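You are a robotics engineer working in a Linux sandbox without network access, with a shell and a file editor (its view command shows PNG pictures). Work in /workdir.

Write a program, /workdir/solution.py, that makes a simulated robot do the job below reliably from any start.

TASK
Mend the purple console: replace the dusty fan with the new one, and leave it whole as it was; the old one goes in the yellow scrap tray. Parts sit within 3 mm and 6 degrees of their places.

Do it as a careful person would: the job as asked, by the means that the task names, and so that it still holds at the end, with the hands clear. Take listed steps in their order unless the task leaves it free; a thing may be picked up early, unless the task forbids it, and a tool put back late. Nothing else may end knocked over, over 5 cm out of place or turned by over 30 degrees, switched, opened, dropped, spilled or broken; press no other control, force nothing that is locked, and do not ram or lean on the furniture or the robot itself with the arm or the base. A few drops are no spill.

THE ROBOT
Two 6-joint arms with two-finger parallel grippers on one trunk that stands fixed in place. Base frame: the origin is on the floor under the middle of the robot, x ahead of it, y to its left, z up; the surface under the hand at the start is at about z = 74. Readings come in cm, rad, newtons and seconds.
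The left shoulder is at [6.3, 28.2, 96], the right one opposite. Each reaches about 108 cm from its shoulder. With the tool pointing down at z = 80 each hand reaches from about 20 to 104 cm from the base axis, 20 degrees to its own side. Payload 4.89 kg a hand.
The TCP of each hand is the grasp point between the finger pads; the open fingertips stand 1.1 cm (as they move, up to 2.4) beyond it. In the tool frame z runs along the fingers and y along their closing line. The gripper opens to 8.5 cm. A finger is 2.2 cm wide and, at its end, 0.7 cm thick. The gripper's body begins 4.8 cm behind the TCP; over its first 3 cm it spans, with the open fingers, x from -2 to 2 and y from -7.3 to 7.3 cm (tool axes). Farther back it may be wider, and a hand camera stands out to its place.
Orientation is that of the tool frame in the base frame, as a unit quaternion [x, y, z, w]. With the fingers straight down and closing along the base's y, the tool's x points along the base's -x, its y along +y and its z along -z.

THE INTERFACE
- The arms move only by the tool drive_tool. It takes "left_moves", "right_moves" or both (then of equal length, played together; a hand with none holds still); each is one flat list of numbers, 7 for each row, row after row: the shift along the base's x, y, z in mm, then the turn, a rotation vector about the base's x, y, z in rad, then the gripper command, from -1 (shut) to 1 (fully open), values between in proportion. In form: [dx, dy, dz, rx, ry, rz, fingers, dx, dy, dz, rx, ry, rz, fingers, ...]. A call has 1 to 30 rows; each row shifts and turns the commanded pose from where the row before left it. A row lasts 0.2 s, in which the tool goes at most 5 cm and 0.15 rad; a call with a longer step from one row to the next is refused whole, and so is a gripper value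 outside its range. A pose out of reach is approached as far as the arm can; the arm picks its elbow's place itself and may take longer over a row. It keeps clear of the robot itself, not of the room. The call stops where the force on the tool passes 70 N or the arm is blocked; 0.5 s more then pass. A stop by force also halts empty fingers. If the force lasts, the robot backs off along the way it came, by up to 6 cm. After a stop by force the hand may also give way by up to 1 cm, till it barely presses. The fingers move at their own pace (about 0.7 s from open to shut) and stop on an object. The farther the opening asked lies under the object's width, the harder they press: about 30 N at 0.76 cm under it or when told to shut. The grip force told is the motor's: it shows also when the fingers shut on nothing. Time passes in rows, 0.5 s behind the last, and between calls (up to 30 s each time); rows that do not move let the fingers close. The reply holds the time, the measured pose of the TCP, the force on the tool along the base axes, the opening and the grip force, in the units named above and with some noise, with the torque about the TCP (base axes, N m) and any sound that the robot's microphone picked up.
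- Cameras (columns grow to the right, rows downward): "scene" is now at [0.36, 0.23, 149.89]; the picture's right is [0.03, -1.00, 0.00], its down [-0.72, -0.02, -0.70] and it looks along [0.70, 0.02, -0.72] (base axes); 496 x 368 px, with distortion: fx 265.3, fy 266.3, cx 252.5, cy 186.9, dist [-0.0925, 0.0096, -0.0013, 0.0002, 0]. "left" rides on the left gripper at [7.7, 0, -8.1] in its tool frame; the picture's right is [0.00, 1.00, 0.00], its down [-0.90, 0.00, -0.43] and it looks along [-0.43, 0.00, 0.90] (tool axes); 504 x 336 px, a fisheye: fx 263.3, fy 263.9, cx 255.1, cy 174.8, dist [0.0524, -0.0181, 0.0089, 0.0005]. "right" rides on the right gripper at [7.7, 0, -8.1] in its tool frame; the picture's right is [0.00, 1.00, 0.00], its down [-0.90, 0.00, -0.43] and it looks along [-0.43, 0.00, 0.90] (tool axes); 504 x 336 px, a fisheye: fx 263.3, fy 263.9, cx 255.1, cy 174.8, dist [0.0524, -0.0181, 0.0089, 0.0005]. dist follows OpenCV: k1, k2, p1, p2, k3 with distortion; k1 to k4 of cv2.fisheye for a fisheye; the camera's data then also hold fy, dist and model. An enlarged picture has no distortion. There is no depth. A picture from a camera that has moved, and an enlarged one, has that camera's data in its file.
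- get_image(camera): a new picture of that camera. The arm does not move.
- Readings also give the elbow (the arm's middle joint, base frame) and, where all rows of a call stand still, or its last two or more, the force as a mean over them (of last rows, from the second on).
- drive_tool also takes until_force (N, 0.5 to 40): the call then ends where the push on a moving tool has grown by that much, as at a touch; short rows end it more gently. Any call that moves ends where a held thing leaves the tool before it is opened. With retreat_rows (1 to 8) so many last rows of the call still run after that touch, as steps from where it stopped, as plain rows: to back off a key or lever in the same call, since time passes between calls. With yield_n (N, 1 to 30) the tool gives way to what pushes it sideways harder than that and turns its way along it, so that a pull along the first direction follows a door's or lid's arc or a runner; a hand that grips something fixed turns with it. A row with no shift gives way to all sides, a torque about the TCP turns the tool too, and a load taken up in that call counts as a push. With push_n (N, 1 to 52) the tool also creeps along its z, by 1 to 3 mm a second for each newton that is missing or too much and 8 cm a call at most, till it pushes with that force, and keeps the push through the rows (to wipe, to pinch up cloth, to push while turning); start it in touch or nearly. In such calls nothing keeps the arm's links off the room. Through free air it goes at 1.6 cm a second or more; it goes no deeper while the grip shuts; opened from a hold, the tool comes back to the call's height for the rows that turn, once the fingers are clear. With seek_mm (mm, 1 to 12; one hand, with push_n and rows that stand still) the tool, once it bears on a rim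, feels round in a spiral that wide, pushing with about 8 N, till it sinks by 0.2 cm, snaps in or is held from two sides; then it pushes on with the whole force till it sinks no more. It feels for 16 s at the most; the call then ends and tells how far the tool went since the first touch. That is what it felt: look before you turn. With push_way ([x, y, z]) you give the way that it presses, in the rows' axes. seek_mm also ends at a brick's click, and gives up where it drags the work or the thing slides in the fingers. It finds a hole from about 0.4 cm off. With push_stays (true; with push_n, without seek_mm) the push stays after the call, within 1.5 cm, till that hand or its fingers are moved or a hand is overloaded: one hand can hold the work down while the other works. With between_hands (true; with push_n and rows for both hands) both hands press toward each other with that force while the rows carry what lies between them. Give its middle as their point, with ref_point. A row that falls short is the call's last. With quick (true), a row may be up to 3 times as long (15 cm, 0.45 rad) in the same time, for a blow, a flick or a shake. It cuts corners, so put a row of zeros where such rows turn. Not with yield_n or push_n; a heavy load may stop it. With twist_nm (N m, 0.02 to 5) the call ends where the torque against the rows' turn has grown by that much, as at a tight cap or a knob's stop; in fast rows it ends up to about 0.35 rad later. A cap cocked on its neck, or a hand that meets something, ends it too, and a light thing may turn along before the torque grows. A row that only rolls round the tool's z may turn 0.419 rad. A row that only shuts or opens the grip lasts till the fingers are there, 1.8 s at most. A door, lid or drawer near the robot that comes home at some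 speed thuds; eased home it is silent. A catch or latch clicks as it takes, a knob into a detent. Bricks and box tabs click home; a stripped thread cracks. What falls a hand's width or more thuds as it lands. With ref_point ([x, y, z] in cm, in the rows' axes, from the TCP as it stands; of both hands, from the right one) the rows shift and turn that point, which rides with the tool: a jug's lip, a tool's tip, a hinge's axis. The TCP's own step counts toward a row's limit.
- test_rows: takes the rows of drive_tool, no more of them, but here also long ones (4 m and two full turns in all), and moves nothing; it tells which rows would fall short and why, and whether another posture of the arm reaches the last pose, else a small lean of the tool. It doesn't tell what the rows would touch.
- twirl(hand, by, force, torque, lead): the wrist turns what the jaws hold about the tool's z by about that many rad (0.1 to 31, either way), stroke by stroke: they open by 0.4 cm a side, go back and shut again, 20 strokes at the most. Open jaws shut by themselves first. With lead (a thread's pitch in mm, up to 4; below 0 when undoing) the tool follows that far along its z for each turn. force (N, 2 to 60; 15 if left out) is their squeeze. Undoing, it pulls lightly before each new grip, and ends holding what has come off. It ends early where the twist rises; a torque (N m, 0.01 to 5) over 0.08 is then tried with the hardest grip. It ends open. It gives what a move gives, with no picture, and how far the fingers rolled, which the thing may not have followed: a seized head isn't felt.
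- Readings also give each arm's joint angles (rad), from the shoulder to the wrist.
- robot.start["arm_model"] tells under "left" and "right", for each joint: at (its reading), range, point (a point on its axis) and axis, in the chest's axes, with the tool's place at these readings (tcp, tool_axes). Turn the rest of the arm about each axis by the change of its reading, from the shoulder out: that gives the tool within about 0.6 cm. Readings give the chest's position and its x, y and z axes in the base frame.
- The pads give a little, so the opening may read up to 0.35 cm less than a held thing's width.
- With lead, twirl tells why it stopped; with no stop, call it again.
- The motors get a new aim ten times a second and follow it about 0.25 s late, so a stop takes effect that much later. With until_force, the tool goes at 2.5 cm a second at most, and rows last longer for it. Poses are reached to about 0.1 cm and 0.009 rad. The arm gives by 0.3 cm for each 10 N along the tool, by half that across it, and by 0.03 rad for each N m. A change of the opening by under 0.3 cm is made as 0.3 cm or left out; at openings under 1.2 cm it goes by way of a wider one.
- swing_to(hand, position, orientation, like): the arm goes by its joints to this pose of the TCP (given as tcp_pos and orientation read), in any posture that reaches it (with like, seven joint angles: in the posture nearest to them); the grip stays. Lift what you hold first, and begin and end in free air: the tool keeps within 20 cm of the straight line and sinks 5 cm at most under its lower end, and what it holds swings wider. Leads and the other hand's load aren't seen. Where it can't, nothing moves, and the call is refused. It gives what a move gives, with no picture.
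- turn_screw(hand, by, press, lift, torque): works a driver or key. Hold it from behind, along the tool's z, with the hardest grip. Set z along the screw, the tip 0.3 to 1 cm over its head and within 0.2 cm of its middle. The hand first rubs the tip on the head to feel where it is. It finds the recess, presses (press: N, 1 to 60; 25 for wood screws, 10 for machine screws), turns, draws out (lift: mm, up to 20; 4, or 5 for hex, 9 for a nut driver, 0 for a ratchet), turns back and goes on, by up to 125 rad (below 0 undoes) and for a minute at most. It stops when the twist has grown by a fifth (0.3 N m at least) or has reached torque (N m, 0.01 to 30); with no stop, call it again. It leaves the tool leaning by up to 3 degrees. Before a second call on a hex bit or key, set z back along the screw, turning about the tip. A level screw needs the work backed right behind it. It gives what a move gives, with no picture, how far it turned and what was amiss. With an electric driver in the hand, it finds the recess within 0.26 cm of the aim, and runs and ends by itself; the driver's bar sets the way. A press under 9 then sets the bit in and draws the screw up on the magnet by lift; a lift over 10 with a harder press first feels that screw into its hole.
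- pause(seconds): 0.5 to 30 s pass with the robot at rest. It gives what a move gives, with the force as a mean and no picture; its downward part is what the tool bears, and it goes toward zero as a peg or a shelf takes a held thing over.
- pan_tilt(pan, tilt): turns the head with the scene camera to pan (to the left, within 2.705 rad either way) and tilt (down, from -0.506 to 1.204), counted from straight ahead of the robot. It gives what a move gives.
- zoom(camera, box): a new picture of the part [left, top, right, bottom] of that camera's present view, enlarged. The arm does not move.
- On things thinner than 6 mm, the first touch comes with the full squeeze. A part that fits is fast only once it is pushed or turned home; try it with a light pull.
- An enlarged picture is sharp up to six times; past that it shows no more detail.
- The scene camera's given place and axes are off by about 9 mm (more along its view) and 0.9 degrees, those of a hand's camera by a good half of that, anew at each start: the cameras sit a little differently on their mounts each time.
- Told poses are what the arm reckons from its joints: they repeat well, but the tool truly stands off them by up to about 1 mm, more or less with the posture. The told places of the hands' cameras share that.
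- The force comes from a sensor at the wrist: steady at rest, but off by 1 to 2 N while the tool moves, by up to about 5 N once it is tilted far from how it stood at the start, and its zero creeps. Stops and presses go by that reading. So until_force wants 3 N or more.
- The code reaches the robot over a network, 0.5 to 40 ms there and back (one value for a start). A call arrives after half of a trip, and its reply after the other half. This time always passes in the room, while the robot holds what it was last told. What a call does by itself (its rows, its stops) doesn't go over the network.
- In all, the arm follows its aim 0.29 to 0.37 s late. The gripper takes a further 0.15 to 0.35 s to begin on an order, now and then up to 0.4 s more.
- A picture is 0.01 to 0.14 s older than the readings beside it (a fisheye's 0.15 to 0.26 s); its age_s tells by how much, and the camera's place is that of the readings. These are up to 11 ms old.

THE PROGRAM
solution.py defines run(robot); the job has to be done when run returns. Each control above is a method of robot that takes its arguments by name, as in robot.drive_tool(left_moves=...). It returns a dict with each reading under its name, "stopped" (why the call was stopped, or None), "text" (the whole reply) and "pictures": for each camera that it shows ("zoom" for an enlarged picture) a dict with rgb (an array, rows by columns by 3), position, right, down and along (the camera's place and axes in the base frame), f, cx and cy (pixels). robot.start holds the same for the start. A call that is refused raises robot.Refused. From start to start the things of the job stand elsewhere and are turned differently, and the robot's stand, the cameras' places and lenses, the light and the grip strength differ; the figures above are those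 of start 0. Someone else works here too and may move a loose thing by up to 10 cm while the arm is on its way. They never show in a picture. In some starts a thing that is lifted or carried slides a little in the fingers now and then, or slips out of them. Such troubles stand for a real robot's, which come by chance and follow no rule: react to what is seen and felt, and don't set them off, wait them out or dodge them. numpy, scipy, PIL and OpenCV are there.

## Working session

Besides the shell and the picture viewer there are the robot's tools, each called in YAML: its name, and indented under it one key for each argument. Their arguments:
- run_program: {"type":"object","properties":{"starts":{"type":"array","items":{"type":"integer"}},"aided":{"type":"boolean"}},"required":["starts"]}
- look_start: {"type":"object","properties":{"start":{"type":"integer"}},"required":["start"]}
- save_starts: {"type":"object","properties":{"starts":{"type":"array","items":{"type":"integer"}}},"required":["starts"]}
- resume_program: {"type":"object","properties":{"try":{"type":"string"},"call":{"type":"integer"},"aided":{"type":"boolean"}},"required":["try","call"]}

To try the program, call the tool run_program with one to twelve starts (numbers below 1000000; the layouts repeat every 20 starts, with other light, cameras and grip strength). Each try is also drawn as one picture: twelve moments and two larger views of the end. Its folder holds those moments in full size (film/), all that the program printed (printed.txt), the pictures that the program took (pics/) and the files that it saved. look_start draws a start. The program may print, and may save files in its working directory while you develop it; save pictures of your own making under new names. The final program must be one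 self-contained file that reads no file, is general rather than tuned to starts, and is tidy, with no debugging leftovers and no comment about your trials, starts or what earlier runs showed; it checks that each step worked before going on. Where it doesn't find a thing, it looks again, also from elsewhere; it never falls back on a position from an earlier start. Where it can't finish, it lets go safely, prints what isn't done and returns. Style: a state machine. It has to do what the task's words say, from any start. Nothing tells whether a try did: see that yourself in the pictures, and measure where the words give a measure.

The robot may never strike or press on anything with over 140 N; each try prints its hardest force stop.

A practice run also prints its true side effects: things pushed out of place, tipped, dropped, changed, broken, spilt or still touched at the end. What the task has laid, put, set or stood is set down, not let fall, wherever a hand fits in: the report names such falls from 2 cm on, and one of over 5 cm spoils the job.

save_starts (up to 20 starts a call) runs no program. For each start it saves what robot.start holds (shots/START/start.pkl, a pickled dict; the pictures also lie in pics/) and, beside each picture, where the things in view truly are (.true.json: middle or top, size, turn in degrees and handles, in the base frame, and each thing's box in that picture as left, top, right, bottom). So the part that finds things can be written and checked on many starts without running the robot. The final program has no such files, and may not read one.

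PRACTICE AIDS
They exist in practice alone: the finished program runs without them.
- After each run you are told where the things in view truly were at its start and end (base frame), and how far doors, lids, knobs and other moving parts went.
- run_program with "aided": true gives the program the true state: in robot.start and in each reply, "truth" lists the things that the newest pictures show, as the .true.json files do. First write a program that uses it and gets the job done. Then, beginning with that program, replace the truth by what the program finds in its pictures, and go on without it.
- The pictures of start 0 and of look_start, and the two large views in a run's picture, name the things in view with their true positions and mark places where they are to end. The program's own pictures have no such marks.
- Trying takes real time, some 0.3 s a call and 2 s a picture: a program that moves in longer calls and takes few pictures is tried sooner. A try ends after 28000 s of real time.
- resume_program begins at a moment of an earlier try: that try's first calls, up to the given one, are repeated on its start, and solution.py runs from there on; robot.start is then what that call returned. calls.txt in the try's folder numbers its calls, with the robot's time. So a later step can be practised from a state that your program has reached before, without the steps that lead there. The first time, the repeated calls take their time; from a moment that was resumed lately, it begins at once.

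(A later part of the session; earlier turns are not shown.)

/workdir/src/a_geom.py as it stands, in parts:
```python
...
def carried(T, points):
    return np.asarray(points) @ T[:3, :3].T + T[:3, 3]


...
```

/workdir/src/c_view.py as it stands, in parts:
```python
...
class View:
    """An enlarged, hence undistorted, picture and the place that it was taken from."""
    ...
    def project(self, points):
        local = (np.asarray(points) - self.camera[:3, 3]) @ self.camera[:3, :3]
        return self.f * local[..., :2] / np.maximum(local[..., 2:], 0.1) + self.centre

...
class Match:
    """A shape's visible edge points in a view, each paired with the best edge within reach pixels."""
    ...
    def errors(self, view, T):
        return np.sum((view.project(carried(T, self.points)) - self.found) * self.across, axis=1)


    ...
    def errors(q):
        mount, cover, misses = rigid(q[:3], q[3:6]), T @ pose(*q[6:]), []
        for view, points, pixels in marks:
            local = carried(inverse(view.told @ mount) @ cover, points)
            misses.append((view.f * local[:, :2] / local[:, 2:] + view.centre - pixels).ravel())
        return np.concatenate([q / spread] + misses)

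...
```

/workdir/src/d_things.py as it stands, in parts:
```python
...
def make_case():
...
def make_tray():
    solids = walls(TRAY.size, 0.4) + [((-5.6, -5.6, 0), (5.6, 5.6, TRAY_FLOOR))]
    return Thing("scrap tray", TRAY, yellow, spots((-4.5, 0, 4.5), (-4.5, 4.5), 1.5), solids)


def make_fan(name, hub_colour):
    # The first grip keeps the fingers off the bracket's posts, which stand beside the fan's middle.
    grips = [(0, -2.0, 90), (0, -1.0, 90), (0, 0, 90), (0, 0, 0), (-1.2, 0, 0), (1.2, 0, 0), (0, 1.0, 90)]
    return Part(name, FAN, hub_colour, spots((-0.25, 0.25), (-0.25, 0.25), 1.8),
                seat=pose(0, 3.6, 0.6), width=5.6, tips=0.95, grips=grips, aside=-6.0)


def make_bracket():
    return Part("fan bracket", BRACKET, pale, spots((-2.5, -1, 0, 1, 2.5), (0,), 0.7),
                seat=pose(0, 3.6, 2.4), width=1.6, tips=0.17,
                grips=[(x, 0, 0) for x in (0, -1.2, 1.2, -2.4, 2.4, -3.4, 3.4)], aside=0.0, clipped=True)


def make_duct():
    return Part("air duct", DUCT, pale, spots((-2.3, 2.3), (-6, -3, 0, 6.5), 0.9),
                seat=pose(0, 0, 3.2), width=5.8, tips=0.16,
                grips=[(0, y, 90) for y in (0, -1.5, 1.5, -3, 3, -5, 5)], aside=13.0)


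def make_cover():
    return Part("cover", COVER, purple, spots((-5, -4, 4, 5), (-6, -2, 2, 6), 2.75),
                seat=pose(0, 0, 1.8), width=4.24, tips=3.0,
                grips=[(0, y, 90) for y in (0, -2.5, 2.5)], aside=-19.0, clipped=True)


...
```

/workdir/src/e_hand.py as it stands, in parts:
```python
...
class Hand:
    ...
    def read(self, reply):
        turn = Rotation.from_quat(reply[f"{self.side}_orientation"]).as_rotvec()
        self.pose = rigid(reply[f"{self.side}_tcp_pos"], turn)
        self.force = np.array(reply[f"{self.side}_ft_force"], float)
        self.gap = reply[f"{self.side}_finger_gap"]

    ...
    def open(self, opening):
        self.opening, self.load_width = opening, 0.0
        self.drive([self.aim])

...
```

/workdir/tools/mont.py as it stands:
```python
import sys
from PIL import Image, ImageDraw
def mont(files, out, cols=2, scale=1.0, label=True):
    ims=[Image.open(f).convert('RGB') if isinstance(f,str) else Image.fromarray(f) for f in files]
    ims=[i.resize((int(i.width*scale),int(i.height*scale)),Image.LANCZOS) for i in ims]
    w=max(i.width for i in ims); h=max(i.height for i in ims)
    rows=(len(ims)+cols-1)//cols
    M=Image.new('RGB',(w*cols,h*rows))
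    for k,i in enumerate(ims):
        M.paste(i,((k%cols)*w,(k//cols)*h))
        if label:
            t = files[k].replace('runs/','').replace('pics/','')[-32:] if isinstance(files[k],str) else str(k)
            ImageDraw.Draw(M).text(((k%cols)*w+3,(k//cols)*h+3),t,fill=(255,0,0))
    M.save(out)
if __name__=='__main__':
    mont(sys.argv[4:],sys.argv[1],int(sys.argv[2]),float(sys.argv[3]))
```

```bash
cd /workdir && grep -v '^   #' runs/018_start0/log.txt | cut -c1-175
```

```text
SURVEY cover step 0 #0 t=0
CALIBRATE cover step 0 #3 t=2.1
  see p2 cover (69.10 2.91 76.48 y0.2 t-0.4,-0.1) a=0.95 0.96/0.95/0.94/0.96 0.0s TRUE 69.5 3.0 76.5 y0 t0
  mount [-0.01 -0.   -0.03] [0.0019 0.0057 0.0028] (69.03 3.07 76.50 y0.2 t0.0,0.0) misfit 0.01
  see p3 cover (69.08 3.06 76.54 y0.3 t0.3,0.0) a=0.93 0.95/0.95/0.93/0.92 0.0s TRUE 69.5 3.0 76.5 y0 t0
  mount [0.   0.   0.01] [0.0002 0.0015 0.0071] (69.10 3.00 76.50 y-0.1 t0.0,0.0) misfit 0.15
  see p4 cover (69.07 3.05 76.50 y-0.2 t-0.2,-0.1) a=0.96 0.97/0.95/0.96/0.96 0.0s TRUE 69.5 3.0 76.5 y0 t0
  mount [-0.01  0.11  0.08] [0.0016 0.0025 0.0098] (69.18 3.05 76.51 y-0.2 t0.0,0.0) misfit 0.32
  see p5 cover (69.57 2.78 76.55 y-0.1 t-0.2,-0.2) a=0.95 0.97/0.96/0.96/0.95 0.1s TRUE 69.5 3.0 76.5 y0 t0
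  mount [0.06 0.39 0.22] [0.0016 0.0023 0.0096] (69.50 3.11 76.50 y-0.2 t0.0,0.0) misfit 0.32
  see p6 cover (69.49 3.06 76.55 y-0.2 t-0.0,0.4) a=0.88 0.95/0.95/0.83/0.94 0.1s TRUE 69.5 3.0 76.5 y0 t0
  mount [0.05 0.41 0.27] [0.0023 0.0029 0.0075] (69.52 3.10 76.48 y-0.1 t0.0,0.0) misfit 0.39
  mount [0.05 0.45 0.18] [0.0023 0.0029 0.0075] (69.52 3.10 76.57 y-0.1 t0.0,0.0) misfit 0.39
PREPARE cover step 0 #15 t=19.4
INSPECT cover step 0 #15 t=19.4
  see p7 cover (69.53 3.09 76.60 y-0.1 t0.0,0.1) a=0.93 0.94/0.94/0.92/0.94 0.0s TRUE 69.5 3.0 76.5 y0 t0
GRIP cover step 0 #18 t=21.9
UNCLIP cover step 0 #21 t=27.4
LIFT cover step 0 #36 t=51.5
  held p8 cover (69.53 3.10 78.16 y-0.0 t0.1,0.1) slid (0.03 0.01 -0.01 y0.0 t0.1,-0.1) a=0.86 0.94/0.97/0.90/0.82 TRUE 69.5 3.0 78.1 y0 t0
PARK cover step 0 #39 t=54.2
  held p9 cover (48.42 -15.91 75.20 y-0.1 t0.0,0.0) slid (0.01 0.04 -0.01 y-0.0 t-0.0,-0.1) a=0.89 0.95/0.98/0.91/0.86 TRUE 48.4 -16.0 75.1 y0 t0
PREPARE cover step 0 #46 t=66.1
INSPECT cover step 0 #46 t=66.1
  see p10 cover (48.45 -15.92 74.06 y-0.1 t0.0,0.1) a=0.94 0.93/0.97/0.95/0.95 0.0s TRUE 48.4 -16.0 74.0 y0 t0
PREPARE air duct step 1 #49 t=68.8
INSPECT air duct step 1 #49 t=68.8
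  see p11 case (69.67 3.05 74.74 y-0.0 t0.0,0.0) a=0.64 0.60/0.95/0.53/0.90 3.1s TRUE 69.6 2.9 74.7 y0 t0
  see p11 air duct (69.62 3.04 77.99 y-0.0 t0.1,0.0) a=0.90 1.00/0.93/0.87/0.92/0.93 0.1s TRUE 69.6 2.9 77.9 y0 t0
GRIP air duct step 1 #51 t=71.7
LIFT air duct step 1 #56 t=83.5
  held p12 air duct (69.64 3.07 78.91 y-0.0 t-0.0,0.0) slid (0.01 0.02 0.02 y-0.0 t-0.1,-0.1) a=0.86 0.99/0.83/0.88/0.95/0.84 TRUE 69.6 3.0 78.8 y0 t0
PARK air duct step 1 #59 t=86.1
  held p13 air duct (51.80 16.00 75.13 y-0.0 t-0.1,-0.0) slid (0.01 0.02 -0.03 y-0.0 t-0.0,-0.1) a=0.86 0.98/0.90/0.97/0.96/0.81 TRUE 51.8 15.9 75.1 y0 t0
PREPARE air duct step 1 #66 t=96.2
INSPECT air duct step 1 #66 t=96.2
  see p14 air duct (51.76 15.97 74.05 y-0.0 t-0.0,0.1) a=0.94 0.95/0.97/0.98/0.93/0.93 0.2s TRUE 51.7 15.9 74.0 y0 t0
PREPARE fan bracket step 2 #69 t=99.1
INSPECT fan bracket step 2 #69 t=99.1
  see p15 case (69.63 3.02 74.76 y-0.0 t0.0,0.0) a=0.88 0.96/0.94/0.84/0.96 0.3s TRUE 69.6 2.9 74.7 y0 t0
  see p15 fan bracket (69.60 6.61 77.29 y-0.0 t0.1,0.4) a=0.94 0.97/0.98/0.93 0.0s TRUE 69.6 6.5 77.1 y0 t0
GRIP fan bracket step 2 #71 t=103.0
UNCLIP fan bracket step 2 #75 t=110.0
LIFT fan bracket step 2 #77 t=112.2
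  held p16 fan bracket (69.68 6.75 78.45 y-0.1 t0.0,0.3) slid (0.00 0.12 0.03 y-0.1 t0.0,0.3) a=0.90 0.87/0.95/0.98 TRUE 69.7 6.6 78.3 y0 t0
PARK fan bracket step 2 #80 t=114.8
  held p17 fan bracket (50.36 3.00 75.28 y-0.1 t0.0,-0.3) slid (-0.01 -0.02 -0.01 y0.0 t-0.0,-0.0) a=0.76 0.85/0.74/0.77 TRUE 50.4 2.9 75.1 y0 t1
PREPARE fan bracket step 2 #87 t=124.4
INSPECT fan bracket step 2 #87 t=124.4
  see p18 fan bracket (50.41 3.00 74.13 y-0.1 t-0.1,0.4) a=0.89 0.87/0.87/0.97 0.0s TRUE 50.4 2.9 74.0 y0 t0
PREPARE dusty fan step 3 #90 t=127.9
  see p19 scrap tray (69.52 21.32 74.79 y-0.0 t0.0,0.0) a=0.98 0.99/0.98 0.6s TRUE 69.5 21.2 74.7 y0 t0
INSPECT dusty fan step 3 #94 t=132.5
  see p20 case (69.66 3.11 74.75 y-0.1 t0.0,0.1) a=0.86 0.83/0.95/0.84/0.90 0.4s TRUE 69.6 3.0 74.7 y0 t0
  see p20 dusty fan (69.65 6.72 75.31 y-0.2 t-0.6,-0.4) a=0.76 0.87/0.82/0.66/0.95/0.95 0.1s TRUE 69.6 6.6 75.3 y0 t0
GRIP dusty fan step 3 #96 t=136.7
LIFT dusty fan step 3 #99 t=143.2
  held p21 dusty fan (69.67 6.87 76.12 y-0.2 t-0.7,-0.0) slid (0.03 0.16 -0.15 y0.0 t-0.7,-0.0) a=0.62 0.98/0.61/0.45/0.97/0.99 TRUE 69.6 6.6 76.3 y0 t0
SCRAP dusty fan step 3 #102 t=145.8
  held p22 dusty fan (69.51 21.27 78.60 y-0.1 t0.0,-0.5) slid (0.04 -0.06 0.04 y-0.1 t0.2,-0.4) a=0.65 0.95/0.89/0.45/0.94/0.99 TRUE 69.4 21.0 78.7 y0 t1
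  see p22 scrap tray (69.55 21.38 74.75 y-0.1 t0.2,0.0) a=0.91 0.88/0.98 0.1s TRUE 69.5 21.2 74.7 y0 t0
  held p23 dusty fan (69.52 21.26 78.61 y-0.1 t0.1,-0.7) slid (0.01 -0.01 0.02 y-0.1 t0.1,-0.2) a=0.61 0.96/0.69/0.43/0.93/0.98 TRUE 69.4 21.0 78.6 y0 t1
INSPECT dusty fan step 3 #111 t=157.4
  see p24 scrap tray (69.52 21.35 74.70 y-0.0 t-0.1,0.1) a=0.96 0.96/0.97 0.1s TRUE 69.5 21.2 74.7 y0 t0
  see p24 dusty fan (69.46 21.35 74.98 y0.8 t0.8,-0.2) a=0.75 0.95/0.94/0.61/0.95/0.99 0.1s TRUE 69.4 21.1 75.1 y1 t0
PREPARE new fan step 4 #114 t=160.3
INSPECT new fan step 4 #114 t=160.3
  see p25 new fan (67.53 -14.38 74.83 y-0.0 t2.4,0.3) a=0.80 0.73/0.91/0.95/0.87/0.89 1.7s TRUE 67.5 -14.5 74.7 y0 t0
GRIP new fan step 4 #116 t=163.8
!! MISHAP the fingers met something on the way down
RECOVER new fan step 4 #118 t=169.4
PREPARE new fan step 4 #119 t=171.6
  see p26 case (69.65 3.11 74.76 y-0.0 t-0.0,0.0) a=0.90 0.89/0.96/0.87/0.97 0.3s TRUE 69.6 3.0 74.7 y0 t0
INSPECT new fan step 4 #122 t=177.6
  see p27 new fan (70.28 -19.18 74.81 y-2.1 t-0.4,-0.6) a=0.96 0.95/0.97/0.98/0.97 1.4s TRUE 70.2 -19.2 74.7 y-2 t0
  see p28 new fan (70.25 -19.12 74.77 y-1.8 t-0.8,0.4) a=0.82 0.96/0.95/0.76/0.79/0.99 0.2s TRUE 70.2 -19.2 74.7 y-2 t0
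GRIP new fan step 4 #126 t=184.6
LIFT new fan step 4 #131 t=193.2
  held p29 new fan (70.28 -19.06 75.70 y-1.9 t-0.4,0.1) slid (-0.00 0.07 -0.07 y-0.0 t-0.4,0.1) a=0.66 0.98/0.95/0.52/0.61/0.97 TRUE 70.2 -19.2 75.7 y-2 t0
FIT new fan step 4 #134 t=195.8
  held p30 new fan (69.67 6.74 79.84 y-0.0 t0.6,-0.1) slid (0.00 -0.01 -0.00 y0.1 t0.4,0.1) a=0.67 0.98/0.85/0.53/0.68/0.99 TRUE 69.6 6.5 79.8 y0 t1
  see p30 case (69.68 3.12 74.75 y-0.1 t0.1,0.1) a=0.82 0.89/0.97/0.75/0.93 0.3s TRUE 69.7 3.0 74.7 y0 t0
  held p31 new fan (69.68 6.71 76.37 y-0.0 t-0.0,-0.2) slid (0.01 0.00 0.02 y0.0 t-0.2,-0.1) a=0.67 0.98/0.86/0.52/0.83/0.97 TRUE 69.6 6.5 76.3 y0 t0
  see p31 case (69.69 3.12 74.79 y-0.1 t0.1,0.1) a=0.75 0.89/0.97/0.64/0.98 0.3s TRUE 69.7 3.0 74.7 y0 t0
  held p32 new fan (69.66 6.55 75.45 y-0.1 t-1.0,-0.0) slid (-0.02 -0.19 0.10 y-0.2 t-1.1,0.0) a=0.74 0.98/0.72/0.65/0.86/0.97 TRUE 69.6 6.6 75.3 y0 t1
  see p32 case (69.70 3.10 74.77 y-0.0 t0.0,0.0) a=0.75 0.90/0.97/0.62/0.99 0.4s TRUE 69.6 3.0 74.7 y0 t0
INSPECT new fan step 4 #146 t=213.0
  see p33 case (69.68 3.11 74.74 y-0.1 t0.0,0.1) a=0.86 0.86/0.97/0.84/0.86 0.4s TRUE 69.6 3.0 74.7 y0 t0
  see p33 new fan (69.66 6.66 75.36 y-0.4 t-0.7,-0.4) a=0.78 0.86/0.82/0.71/0.86/0.98 0.1s TRUE 69.6 6.6 75.3 y0 t0
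PREPARE fan bracket step 5 #149 t=215.7
INSPECT fan bracket step 5 #149 t=215.7
  see p34 fan bracket (50.37 2.99 74.11 y-0.1 t-0.2,0.3) a=0.89 0.87/0.89/0.97 0.1s TRUE 50.4 2.9 74.0 y0 t0
GRIP fan bracket step 5 #151 t=219.8
LIFT fan bracket step 5 #155 t=226.9
  held p35 fan bracket (50.38 3.07 75.12 y-0.1 t0.0,0.3) slid (-0.01 0.12 0.07 y-0.1 t0.0,0.3) a=0.71 0.82/0.65/0.80 TRUE 50.4 3.0 75.0 y0 t0
FIT fan bracket step 5 #158 t=229.5
  held p36 fan bracket (69.66 6.71 78.97 y-0.2 t0.4,0.3) slid (-0.03 -0.01 0.03 y-0.0 t-0.0,0.4) a=0.94 0.94/0.95/0.95 TRUE 69.7 6.6 78.8 y0 t0
  see p36 case (69.65 3.09 74.76 y-0.0 t-0.0,0.0) a=0.79 0.88/0.87/0.74/0.91 0.3s TRUE 69.6 3.0 74.7 y0 t0
  held p37 fan bracket (69.63 6.75 78.15 y-0.2 t0.5,0.3) slid (0.01 0.06 -0.04 y-0.0 t0.0,0.0) a=0.94 0.95/0.94/0.95 TRUE 69.7 6.6 78.0 y0 t0
  see p37 case (69.65 3.13 74.74 y-0.0 t-0.0,0.0) a=0.79 0.86/0.82/0.75/0.90 0.3s TRUE 69.6 3.0 74.7 y0 t0
  held p38 fan bracket (69.61 6.68 77.40 y-0.2 t0.1,-0.1) slid (-0.00 -0.05 0.02 y0.0 t-0.0,-0.2) a=0.96 0.98/0.95/0.95 TRUE 69.6 6.6 77.2 y0 t1
  see p38 case (69.68 3.08 74.75 y-0.1 t-0.0,-0.0) a=0.83 0.87/0.86/0.80/0.94 0.3s TRUE 69.6 3.0 74.7 y0 t0
INSPECT fan bracket step 5 #172 t=249.2
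  see p39 case (69.66 3.08 74.75 y-0.1 t-0.0,0.0) a=0.87 0.96/0.92/0.83/0.97 0.3s TRUE 69.7 3.0 74.7 y0 t0
  see p39 fan bracket (69.64 6.67 77.28 y-0.1 t0.1,0.5) a=0.96 0.99/0.99/0.95 0.0s TRUE 69.7 6.6 77.1 y0 t0
PREPARE air duct step 6 #175 t=252.5
INSPECT air duct step 6 #175 t=252.5
  see p40 air duct (51.73 15.97 74.08 y-0.1 t-0.1,0.1) a=0.94 0.95/0.97/0.98/0.94/0.93 0.1s TRUE 51.7 15.9 74.0 y0 t0
GRIP air duct step 6 #177 t=256.5
LIFT air duct step 6 #181 t=263.8
  held p41 air duct (51.79 16.02 75.06 y-0.1 t-0.1,-0.0) slid (0.04 0.02 0.01 y0.0 t0.2,0.1) a=0.88 0.98/0.94/0.98/0.96/0.82 TRUE 51.7 15.9 75.0 y0 t0
FIT air duct step 6 #184 t=266.4
  held p42 air duct (69.63 3.07 79.88 y-0.1 t-0.0,0.1) slid (-0.02 -0.01 0.02 y-0.0 t0.1,0.1) a=0.89 0.99/0.84/0.99/0.96/0.86 TRUE 69.6 3.0 79.8 y0 t0
  see p42 case (69.71 3.13 74.79 y-0.1 t0.0,-0.0) a=0.90 0.90/0.97/0.88/0.95 0.3s TRUE 69.7 3.0 74.7 y0 t0
  held p43 air duct (69.73 3.09 79.01 y-0.0 t-0.1,0.1) slid (0.01 0.01 0.00 y0.0 t-0.1,-0.0) a=0.86 0.99/0.82/0.87/0.95/0.86 TRUE 69.7 3.0 78.9 y0 t0
  see p43 case (69.70 3.14 74.79 y-0.1 t0.1,0.0) a=0.84 0.92/0.97/0.77/0.97 0.3s TRUE 69.7 3.0 74.7 y0 t0
  held p44 air duct (69.68 3.17 77.97 y-0.1 t-0.1,0.1) slid (-0.02 -0.03 -0.03 y-0.0 t-0.2,-0.1) a=0.87 0.99/0.84/0.84/0.96/0.84 TRUE 69.7 3.1 77.9 y0 t0
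  see p44 case (69.69 3.12 74.75 y-0.1 t0.1,0.0) a=0.87 0.93/0.97/0.81/0.98 0.4s TRUE 69.7 3.0 74.7 y0 t0
INSPECT air duct step 6 #198 t=285.5
  see p45 case (69.67 3.12 74.75 y-0.1 t-0.0,0.1) a=0.84 0.89/0.97/0.80/0.85 0.3s TRUE 69.7 3.0 74.7 y0 t0
  see p45 air duct (69.66 3.17 77.99 y-0.1 t0.1,0.2) a=0.93 1.00/0.95/0.92/0.93/0.93 0.1s TRUE 69.7 3.1 77.9 y0 t0
PREPARE cover step 7 #201 t=288.1
INSPECT cover step 7 #201 t=288.1
  see p46 cover (48.43 -15.93 74.06 y-0.1 t-0.0,0.1) a=0.94 0.93/0.97/0.95/0.95 0.1s TRUE 48.4 -16.0 74.0 y0 t0
GRIP cover step 7 #203 t=291.5
LIFT cover step 7 #206 t=297.6
  held p47 cover (48.43 -15.94 75.01 y-0.1 t0.1,0.1) slid (0.04 -0.01 -0.01 y-0.0 t0.1,0.0) a=0.90 0.95/0.98/0.90/0.87 TRUE 48.4 -16.0 75.0 y0 t0
FIT cover step 7 #209 t=300.2
  held p48 cover (69.77 3.14 80.05 y-0.0 t-0.2,-0.4) slid (-0.00 0.02 0.00 y0.1 t0.0,-0.0) a=0.88 0.95/0.96/0.88/0.84 TRUE 69.7 3.0 79.9 y0 t0
  held p49 cover (69.75 3.14 77.57 y-0.1 t-0.1,-0.4) slid (-0.01 0.00 -0.03 y-0.1 t0.0,-0.0) a=0.87 0.94/0.96/0.88/0.84 TRUE 69.7 3.0 77.4 y0 t0
  held p50 cover (69.74 3.16 76.68 y-0.1 t-0.2,-0.1) slid (0.03 -0.01 0.01 y-0.0 t-0.1,-0.0) a=0.88 0.94/0.96/0.87/0.85 TRUE 69.7 3.0 76.6 y0 t0
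INSPECT cover step 7 #223 t=321.3
  see p51 cover (69.67 3.10 76.58 y-0.1 t-0.0,0.1) a=0.94 0.96/0.94/0.94/0.94 0.1s TRUE 69.7 3.0 76.5 y0 t0
FINISH cover step 7 #226 t=323.7
```

View /workdir/runs/018_start0/film.png

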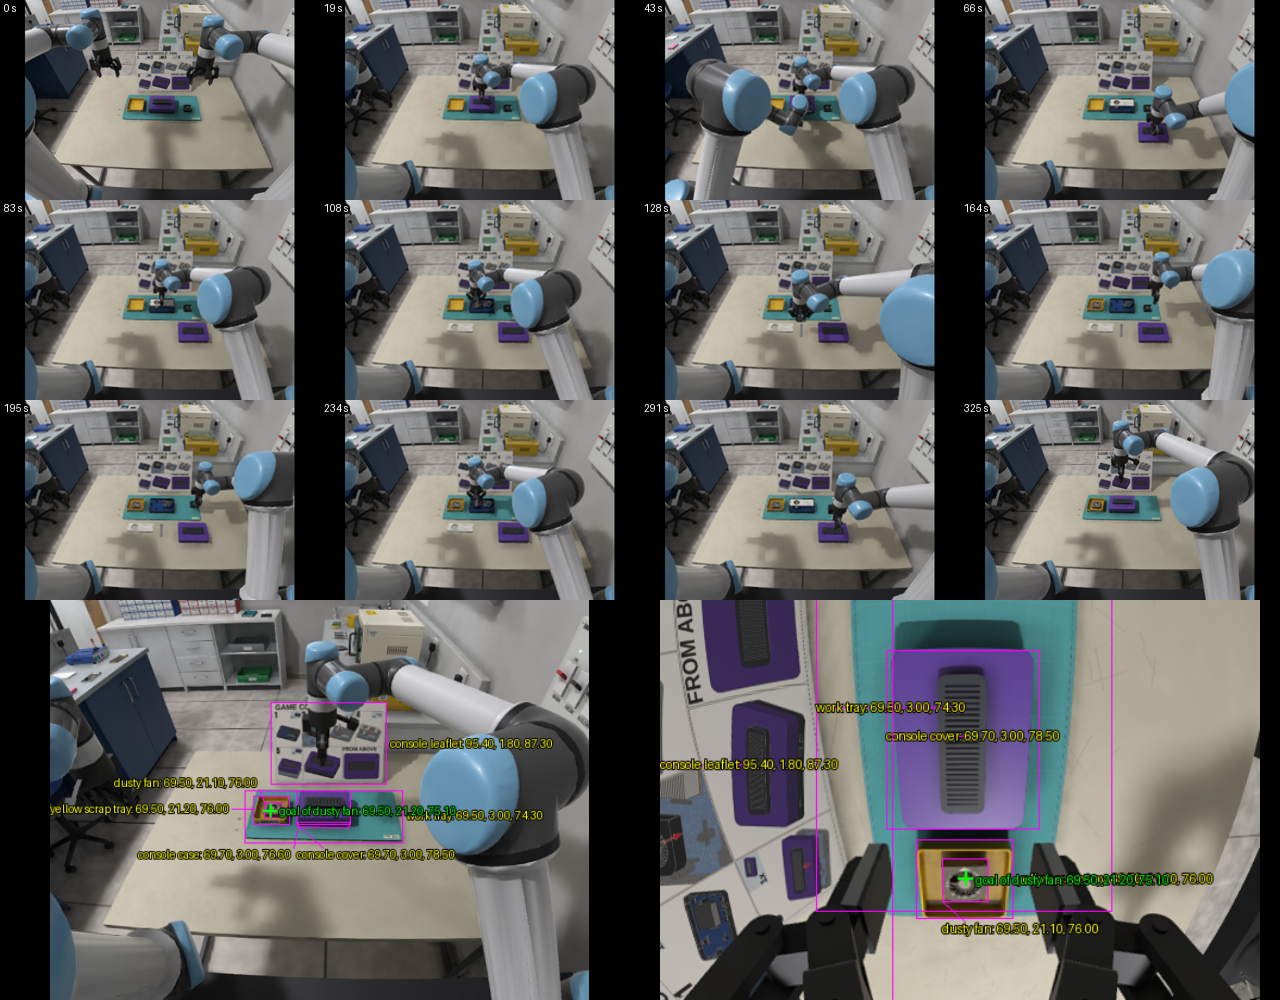

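```bash
cd /workdir && ls -l --time-style=full-iso runs/018_start0/solution.py runs/018_start0/log.txt solution.py | cut -c25-; awk '/^UNCLIP cover/,/^PARK cover/' runs/018_start0/log.txt | cut -c1-150; awk '/^GRIP fan bracket step 2/,/^PARK fan/' runs/018_start0/log.txt | cut -c1-150; awk '/^GRIP new fan step 4 #116/,/^PREPARE/' runs/018_start0/log.txt | cut -c1-150;  awk '/^FIT fan bracket/,/^INSPECT/' runs/018_start0/log.txt | grep '#' | cut -c1-150; awk '/^FIT cover/,/^INSPECT/' runs/018_start0/log.txt | grep '#' | cut -c1-150; ls runs/018_start0/pics | head -8; du -sh runs/018_start0
```

```text
 25937 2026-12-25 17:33:11.050003607 +0000 runs/018_start0/log.txt
 63655 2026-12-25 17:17:08.131427764 +0000 runs/018_start0/solution.py
 63655 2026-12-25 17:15:32.700562796 +0000 solution.py
UNCLIP cover step 0 #21 t=27.4
   #22 30.9 l13  (51.20 3.07 89.41 y0.2 t-0.1,-30.0) F [-0.1, 0.9, 1.4] g 5.05  
   #23 32.2 l3  (57.74 3.13 80.39 y0.2 t0.1,-29.9) F [-0.1, 0.7, 1.6] g 5.05  
   #24 34.1 l6  (59.76 3.10 77.40 y0.2 t-0.1,-30.0) F [-0.3, 0.8, 1.0] g 5.05  
   #25 37.1 l20 {'until_force': 4.0} (61.22 3.16 77.38 y0.2 t-0.1,-29.9) F [-1.2, 0.4, 1.2] g 5.05 TOUCH 
   #26 38.0 l1  (61.26 3.14 77.38 y0.1 t0.1,-29.7) F [-7.7, 0.7, 1.9] g 5.05  
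   #27 38.9 r1  (69.52 3.12 81.80 y89.8 t-0.3,-0.0) F [9.0, 1.4, 0.2] g 4.2  
   #28 40.2 r3  (69.51 3.12 81.80 y89.8 t-0.3,-0.0) F [9.1, 1.4, 0.2] g 4.2  
   #29 41.1 r1  (69.47 3.14 81.82 y89.8 t-0.5,-0.0) F [9.7, 2.2, -1.5] g 4.2  
   #30 42.1 r1  (69.44 3.14 81.85 y89.8 t-0.8,-0.0) F [10.5, 2.6, -3.9] g 4.2  
   #31 43.0 r1  (69.45 3.10 81.84 y89.8 t-0.6,-0.0) F [8.7, 1.0, -5.5] g 4.2  
   #32 43.9 r1  (69.11 3.17 82.31 y89.8 t0.1,0.1) F [0.2, -0.6, -1.2] g 4.2  ['heard: pop']
   #33 45.0 r1  (69.49 3.12 82.31 y89.8 t0.0,0.0) F [0.2, -0.4, -1.1] g 4.2  
   #34 46.3 l3  (59.99 3.07 77.44 y0.2 t-0.1,-30.0) F [0.8, 0.5, 0.9] g 5.05  
   #35 47.9 l4  (50.98 3.15 89.41 y0.4 t0.0,-30.0) F [0.3, 0.9, 0.6] g 5.05  
   #36 51.5 l13  (42.02 47.98 103.98 y-0.3 t-0.2,-0.3) F [-0.5, -0.4, 0.5] g 5.05  
LIFT cover step 0 #36 t=51.5
   #37 53.0 r4 {'until_force': 5.0} (69.51 3.13 83.35 y89.8 t0.0,0.0) F [0.1, 0.1, -1.1] g 4.2  
   #38 54.2 r2  (69.52 3.13 83.35 y89.8 t0.0,0.0) F [0.0, 0.0, -1.2] g 4.2  
  held p8 cover (69.53 3.10 78.16 y-0.0 t0.1,0.1) slid (0.03 0.01 -0.01 y0.0 t0.1,-0.1) a=0.86 0.94/0.97/0.90/0.82 TRUE 69.5 3.0 78.1 y0 t0
PARK cover step 0 #39 t=54.2
GRIP fan bracket step 2 #71 t=103.0
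   #72 104.8 r3  (69.61 6.56 83.17 y-0.1 t-0.0,0.3) F [0.1, -0.2, 0.3] g 2.95  
   #73 106.1 r3  (69.67 6.62 83.25 y-0.1 t0.0,-0.3) F [0.6, 0.0, 0.1] g 2.95  
   #74 108.5 r8 {'until_force': 6.0} (69.65 6.62 79.70 y-0.1 t0.0,-0.2) F [0.2, 0.0, 0.2] g 2.95  
   #75 110.0 r1  (69.66 6.58 79.70 y-0.1 t0.0,-0.3) F [0.2, -1.9, 0.5] g 1.6  
UNCLIP fan bracket step 2 #75 t=110.0
   #76 111.3 r3  (69.66 6.58 79.70 y-0.1 t0.0,-0.3) F [0.2, -2.2, 0.5] g 1.6  
   #77 112.2 r1  (69.66 6.65 79.99 y0.0 t0.1,-0.3) F [0.1, 0.2, 0.3] g 1.6  ['heard: pop']
LIFT fan bracket step 2 #77 t=112.2
   #78 113.7 r4 {'until_force': 5.0} (69.70 6.64 80.88 y-0.1 t0.0,-0.3) F [0.2, -0.1, -0.4] g 1.6  
   #79 114.8 r2  (69.69 6.64 80.91 y-0.1 t0.0,-0.2) F [0.1, -0.2, -0.5] g 1.6  
  held p16 fan bracket (69.68 6.75 78.45 y-0.1 t0.0,0.3) slid (0.00 0.12 0.03 y-0.1 t0.0,0.3) a=0.90 0.87/0.95/0.98 TRUE 69.7 6.6 78.3 y0 t0
PARK fan bracket step 2 #80 t=114.8
GRIP new fan step 4 #116 t=163.8
   #117 167.1 r4  (67.58 -16.67 81.12 y90.0 t0.6,-2.1) F [0.1, -0.2, 0.3] g 7.0  
   #118 169.4 r7 {'until_force': 6.0} (67.64 -16.63 78.12 y90.0 t0.4,-2.0) F [-0.9, -0.8, 3.9] g 7.05 TOUCH 
!! MISHAP the fingers met something on the way down
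RECOVER new fan step 4 #118 t=169.4
   #119 171.6 r3  (67.61 -16.58 78.15 y89.8 t0.2,-1.9) F [0.9, -0.6, 1.0] g 7.05  
PREPARE new fan step 4 #119 t=171.6
FIT fan bracket step 5 #158 t=229.5
   #159 230.6 r1  (50.37 2.99 77.78 y-0.1 t0.0,-0.1) F [0.0, -0.4, -0.5] g 1.6  
   #160 233.7 r12  (69.68 6.65 81.39 y-0.1 t0.3,-0.3) F [0.2, -0.2, 0.2] g 1.6  
   #161 234.8 r2  (69.67 6.64 81.41 y-0.1 t0.3,-0.5) F [0.0, -0.2, 0.1] g 1.6  
   #163 236.6 r3 {'until_force': 5.0} (69.64 6.61 80.63 y-0.1 t0.3,-0.3) F [0.0, 0.2, 0.4] g 1.6  
   #164 237.7 r2  (69.63 6.61 80.63 y-0.1 t0.5,-0.5) F [-0.3, 0.0, 0.7] g 1.6  
   #166 239.5 r3  (69.63 6.59 80.60 y-0.1 t0.1,-0.6) F [0.0, -0.2, 0.3] g 1.6  
   #167 241.9 r11 {'until_force': 4.0} (69.61 6.61 79.85 y-0.1 t0.1,-0.7) F [0.1, -0.3, 1.6] g 1.6 TOUCH 
   #168 243.0 r2  (69.61 6.61 79.85 y-0.1 t0.1,-0.7) F [0.3, -0.2, 1.0] g 1.6  
   #170 246.4 r11 {'until_force': 26.0} (69.65 6.61 79.69 y-0.1 t0.1,-0.9) F [-5.8, -3.9, 23.6] g 1.6  ['heard: snap']
   #171 247.9 r4  (69.66 6.61 79.69 y-0.1 t0.1,-0.8) F [-0.8, -0.2, 1.0] g 1.6  
   #172 249.2 r1  (69.61 6.60 79.67 y-0.1 t0.1,-0.8) F [0.1, 0.0, 0.2] g 2.67  
INSPECT fan bracket step 5 #172 t=249.2
FIT cover step 7 #209 t=300.2
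   #210 301.3 r1  (48.50 -15.94 80.46 y90.0 t0.0,0.0) F [0.3, -0.3, -1.0] g 4.2  
   #211 306.2 r21  (69.73 3.13 85.27 y90.0 t-0.4,0.2) F [-0.4, -0.2, -0.8] g 4.2  
   #212 307.3 r2  (69.72 3.14 85.25 y90.0 t-0.4,0.2) F [-0.4, -0.3, -0.8] g 4.2  
   #214 309.7 r7 {'until_force': 5.0} (69.71 3.14 82.78 y90.0 t-0.4,0.2) F [-0.1, -0.2, -0.7] g 4.2  
   #215 310.8 r2  (69.71 3.14 82.80 y90.0 t-0.4,0.2) F [0.2, -0.2, -0.7] g 4.2  
   #217 312.3 r3  (69.71 3.14 82.79 y90.0 t-0.4,0.2) F [0.0, -0.3, -0.8] g 4.2  
   #218 314.8 r11 {'until_force': 4.0} (69.70 3.16 81.89 y90.0 t-0.1,0.2) F [0.0, -0.3, 1.2] g 4.2 TOUCH 
   #219 315.9 r2  (69.70 3.16 81.89 y90.0 t-0.1,0.2) F [0.0, -0.5, 1.0] g 4.2  
   #221 319.0 r11 {'until_force': 26.0} (69.67 3.13 81.77 y90.0 t-0.1,0.1) F [-0.1, -0.2, 1.5] g 4.2 TOUCH ['heard: snap']
   #222 319.9 r1  (69.67 3.13 81.77 y90.0 t-0.1,0.2) F [0.7, -2.8, 0.5] g 4.2  
   #223 321.3 r1  (69.74 3.21 81.80 y90.0 t-0.1,0.2) F [0.2, -0.2, 0.3] g 5.33  
INSPECT cover step 7 #223 t=321.3
000_left.json
000_left.png
000_right.json
000_right.png
000_scene.json
000_scene.png
002_zoom.json
002_zoom.png
24M	runs/018_start0
```

```bash
cd /workdir && cat >> tools/dev.py <<'E'
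from PIL import Image
def recs(run):
    d=glob.glob(f'/workdir/runs/{run}')[0]; R=pickle.load(open(d+'/rec.pkl','rb')); files=sorted(glob.glob(d+'/pics/*_zoom.png'))
    for r in R: r['file']=files[r['pic']]; r['run']=os.path.basename(d)
    return R
def vw(r):
    p=dict(r['cam']); p['rgb']=np.array(Image.open(r['file']).convert('RGB'))
    v=View(p,np.eye(4)); v.camera=r['camera']; v.blinds=r['blinds']; v.rgb=p['rgb'].astype(np.float32); return v
THINGS={t.name:t for t in (make_case(),make_tray(),make_cover(),make_duct(),make_bracket(),make_fan('dusty fan',pale),make_fan('new fan',green))}
def show(run,pics,cols=3,scale=1.25,gain=1.0,out='/workdir/view/m.png'):
    R=recs(run); ims=[]
    for p in pics:
        rr=[r for r in R if r['pic']==p]; im=None
        for r in rr:
            v=vw(r)
            if im is None: im=cv2.resize(np.clip(v.rgb*gain,0,255).astype(np.uint8),None,fx=scale,fy=scale,interpolation=cv2.INTER_CUBIC)
            T=r['T'] if r['T'] is not None else r['guess']; sh=THINGS[r['name']].shape
            m=Match(v,sh,T,2.5); h=(np.abs(m.errors(v,T))<1)&(m.firmness>0.1)
            for q,k in zip(v.project(carried(T,m.points)),h):
                cv2.circle(im,tuple(np.round(((q+.5)*scale-.5)*16).astype(int)),int(16*0.6*scale),((0,255,0) if k else (255,0,0)) if r['T'] is not None else (255,255,0),-1,cv2.LINE_AA,4)
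        cv2.putText(im,f'p{p}',(30,20),0,0.6,(255,255,0),2); ims.append(im)
    mont(ims,out,cols,label=False)
E
python3 -c "
exec(open('/workdir/tools/dev.py').read())
show('018_start0',[21,25,29,31,32,35],gain=1.4)"
```

```text
(no output)
```

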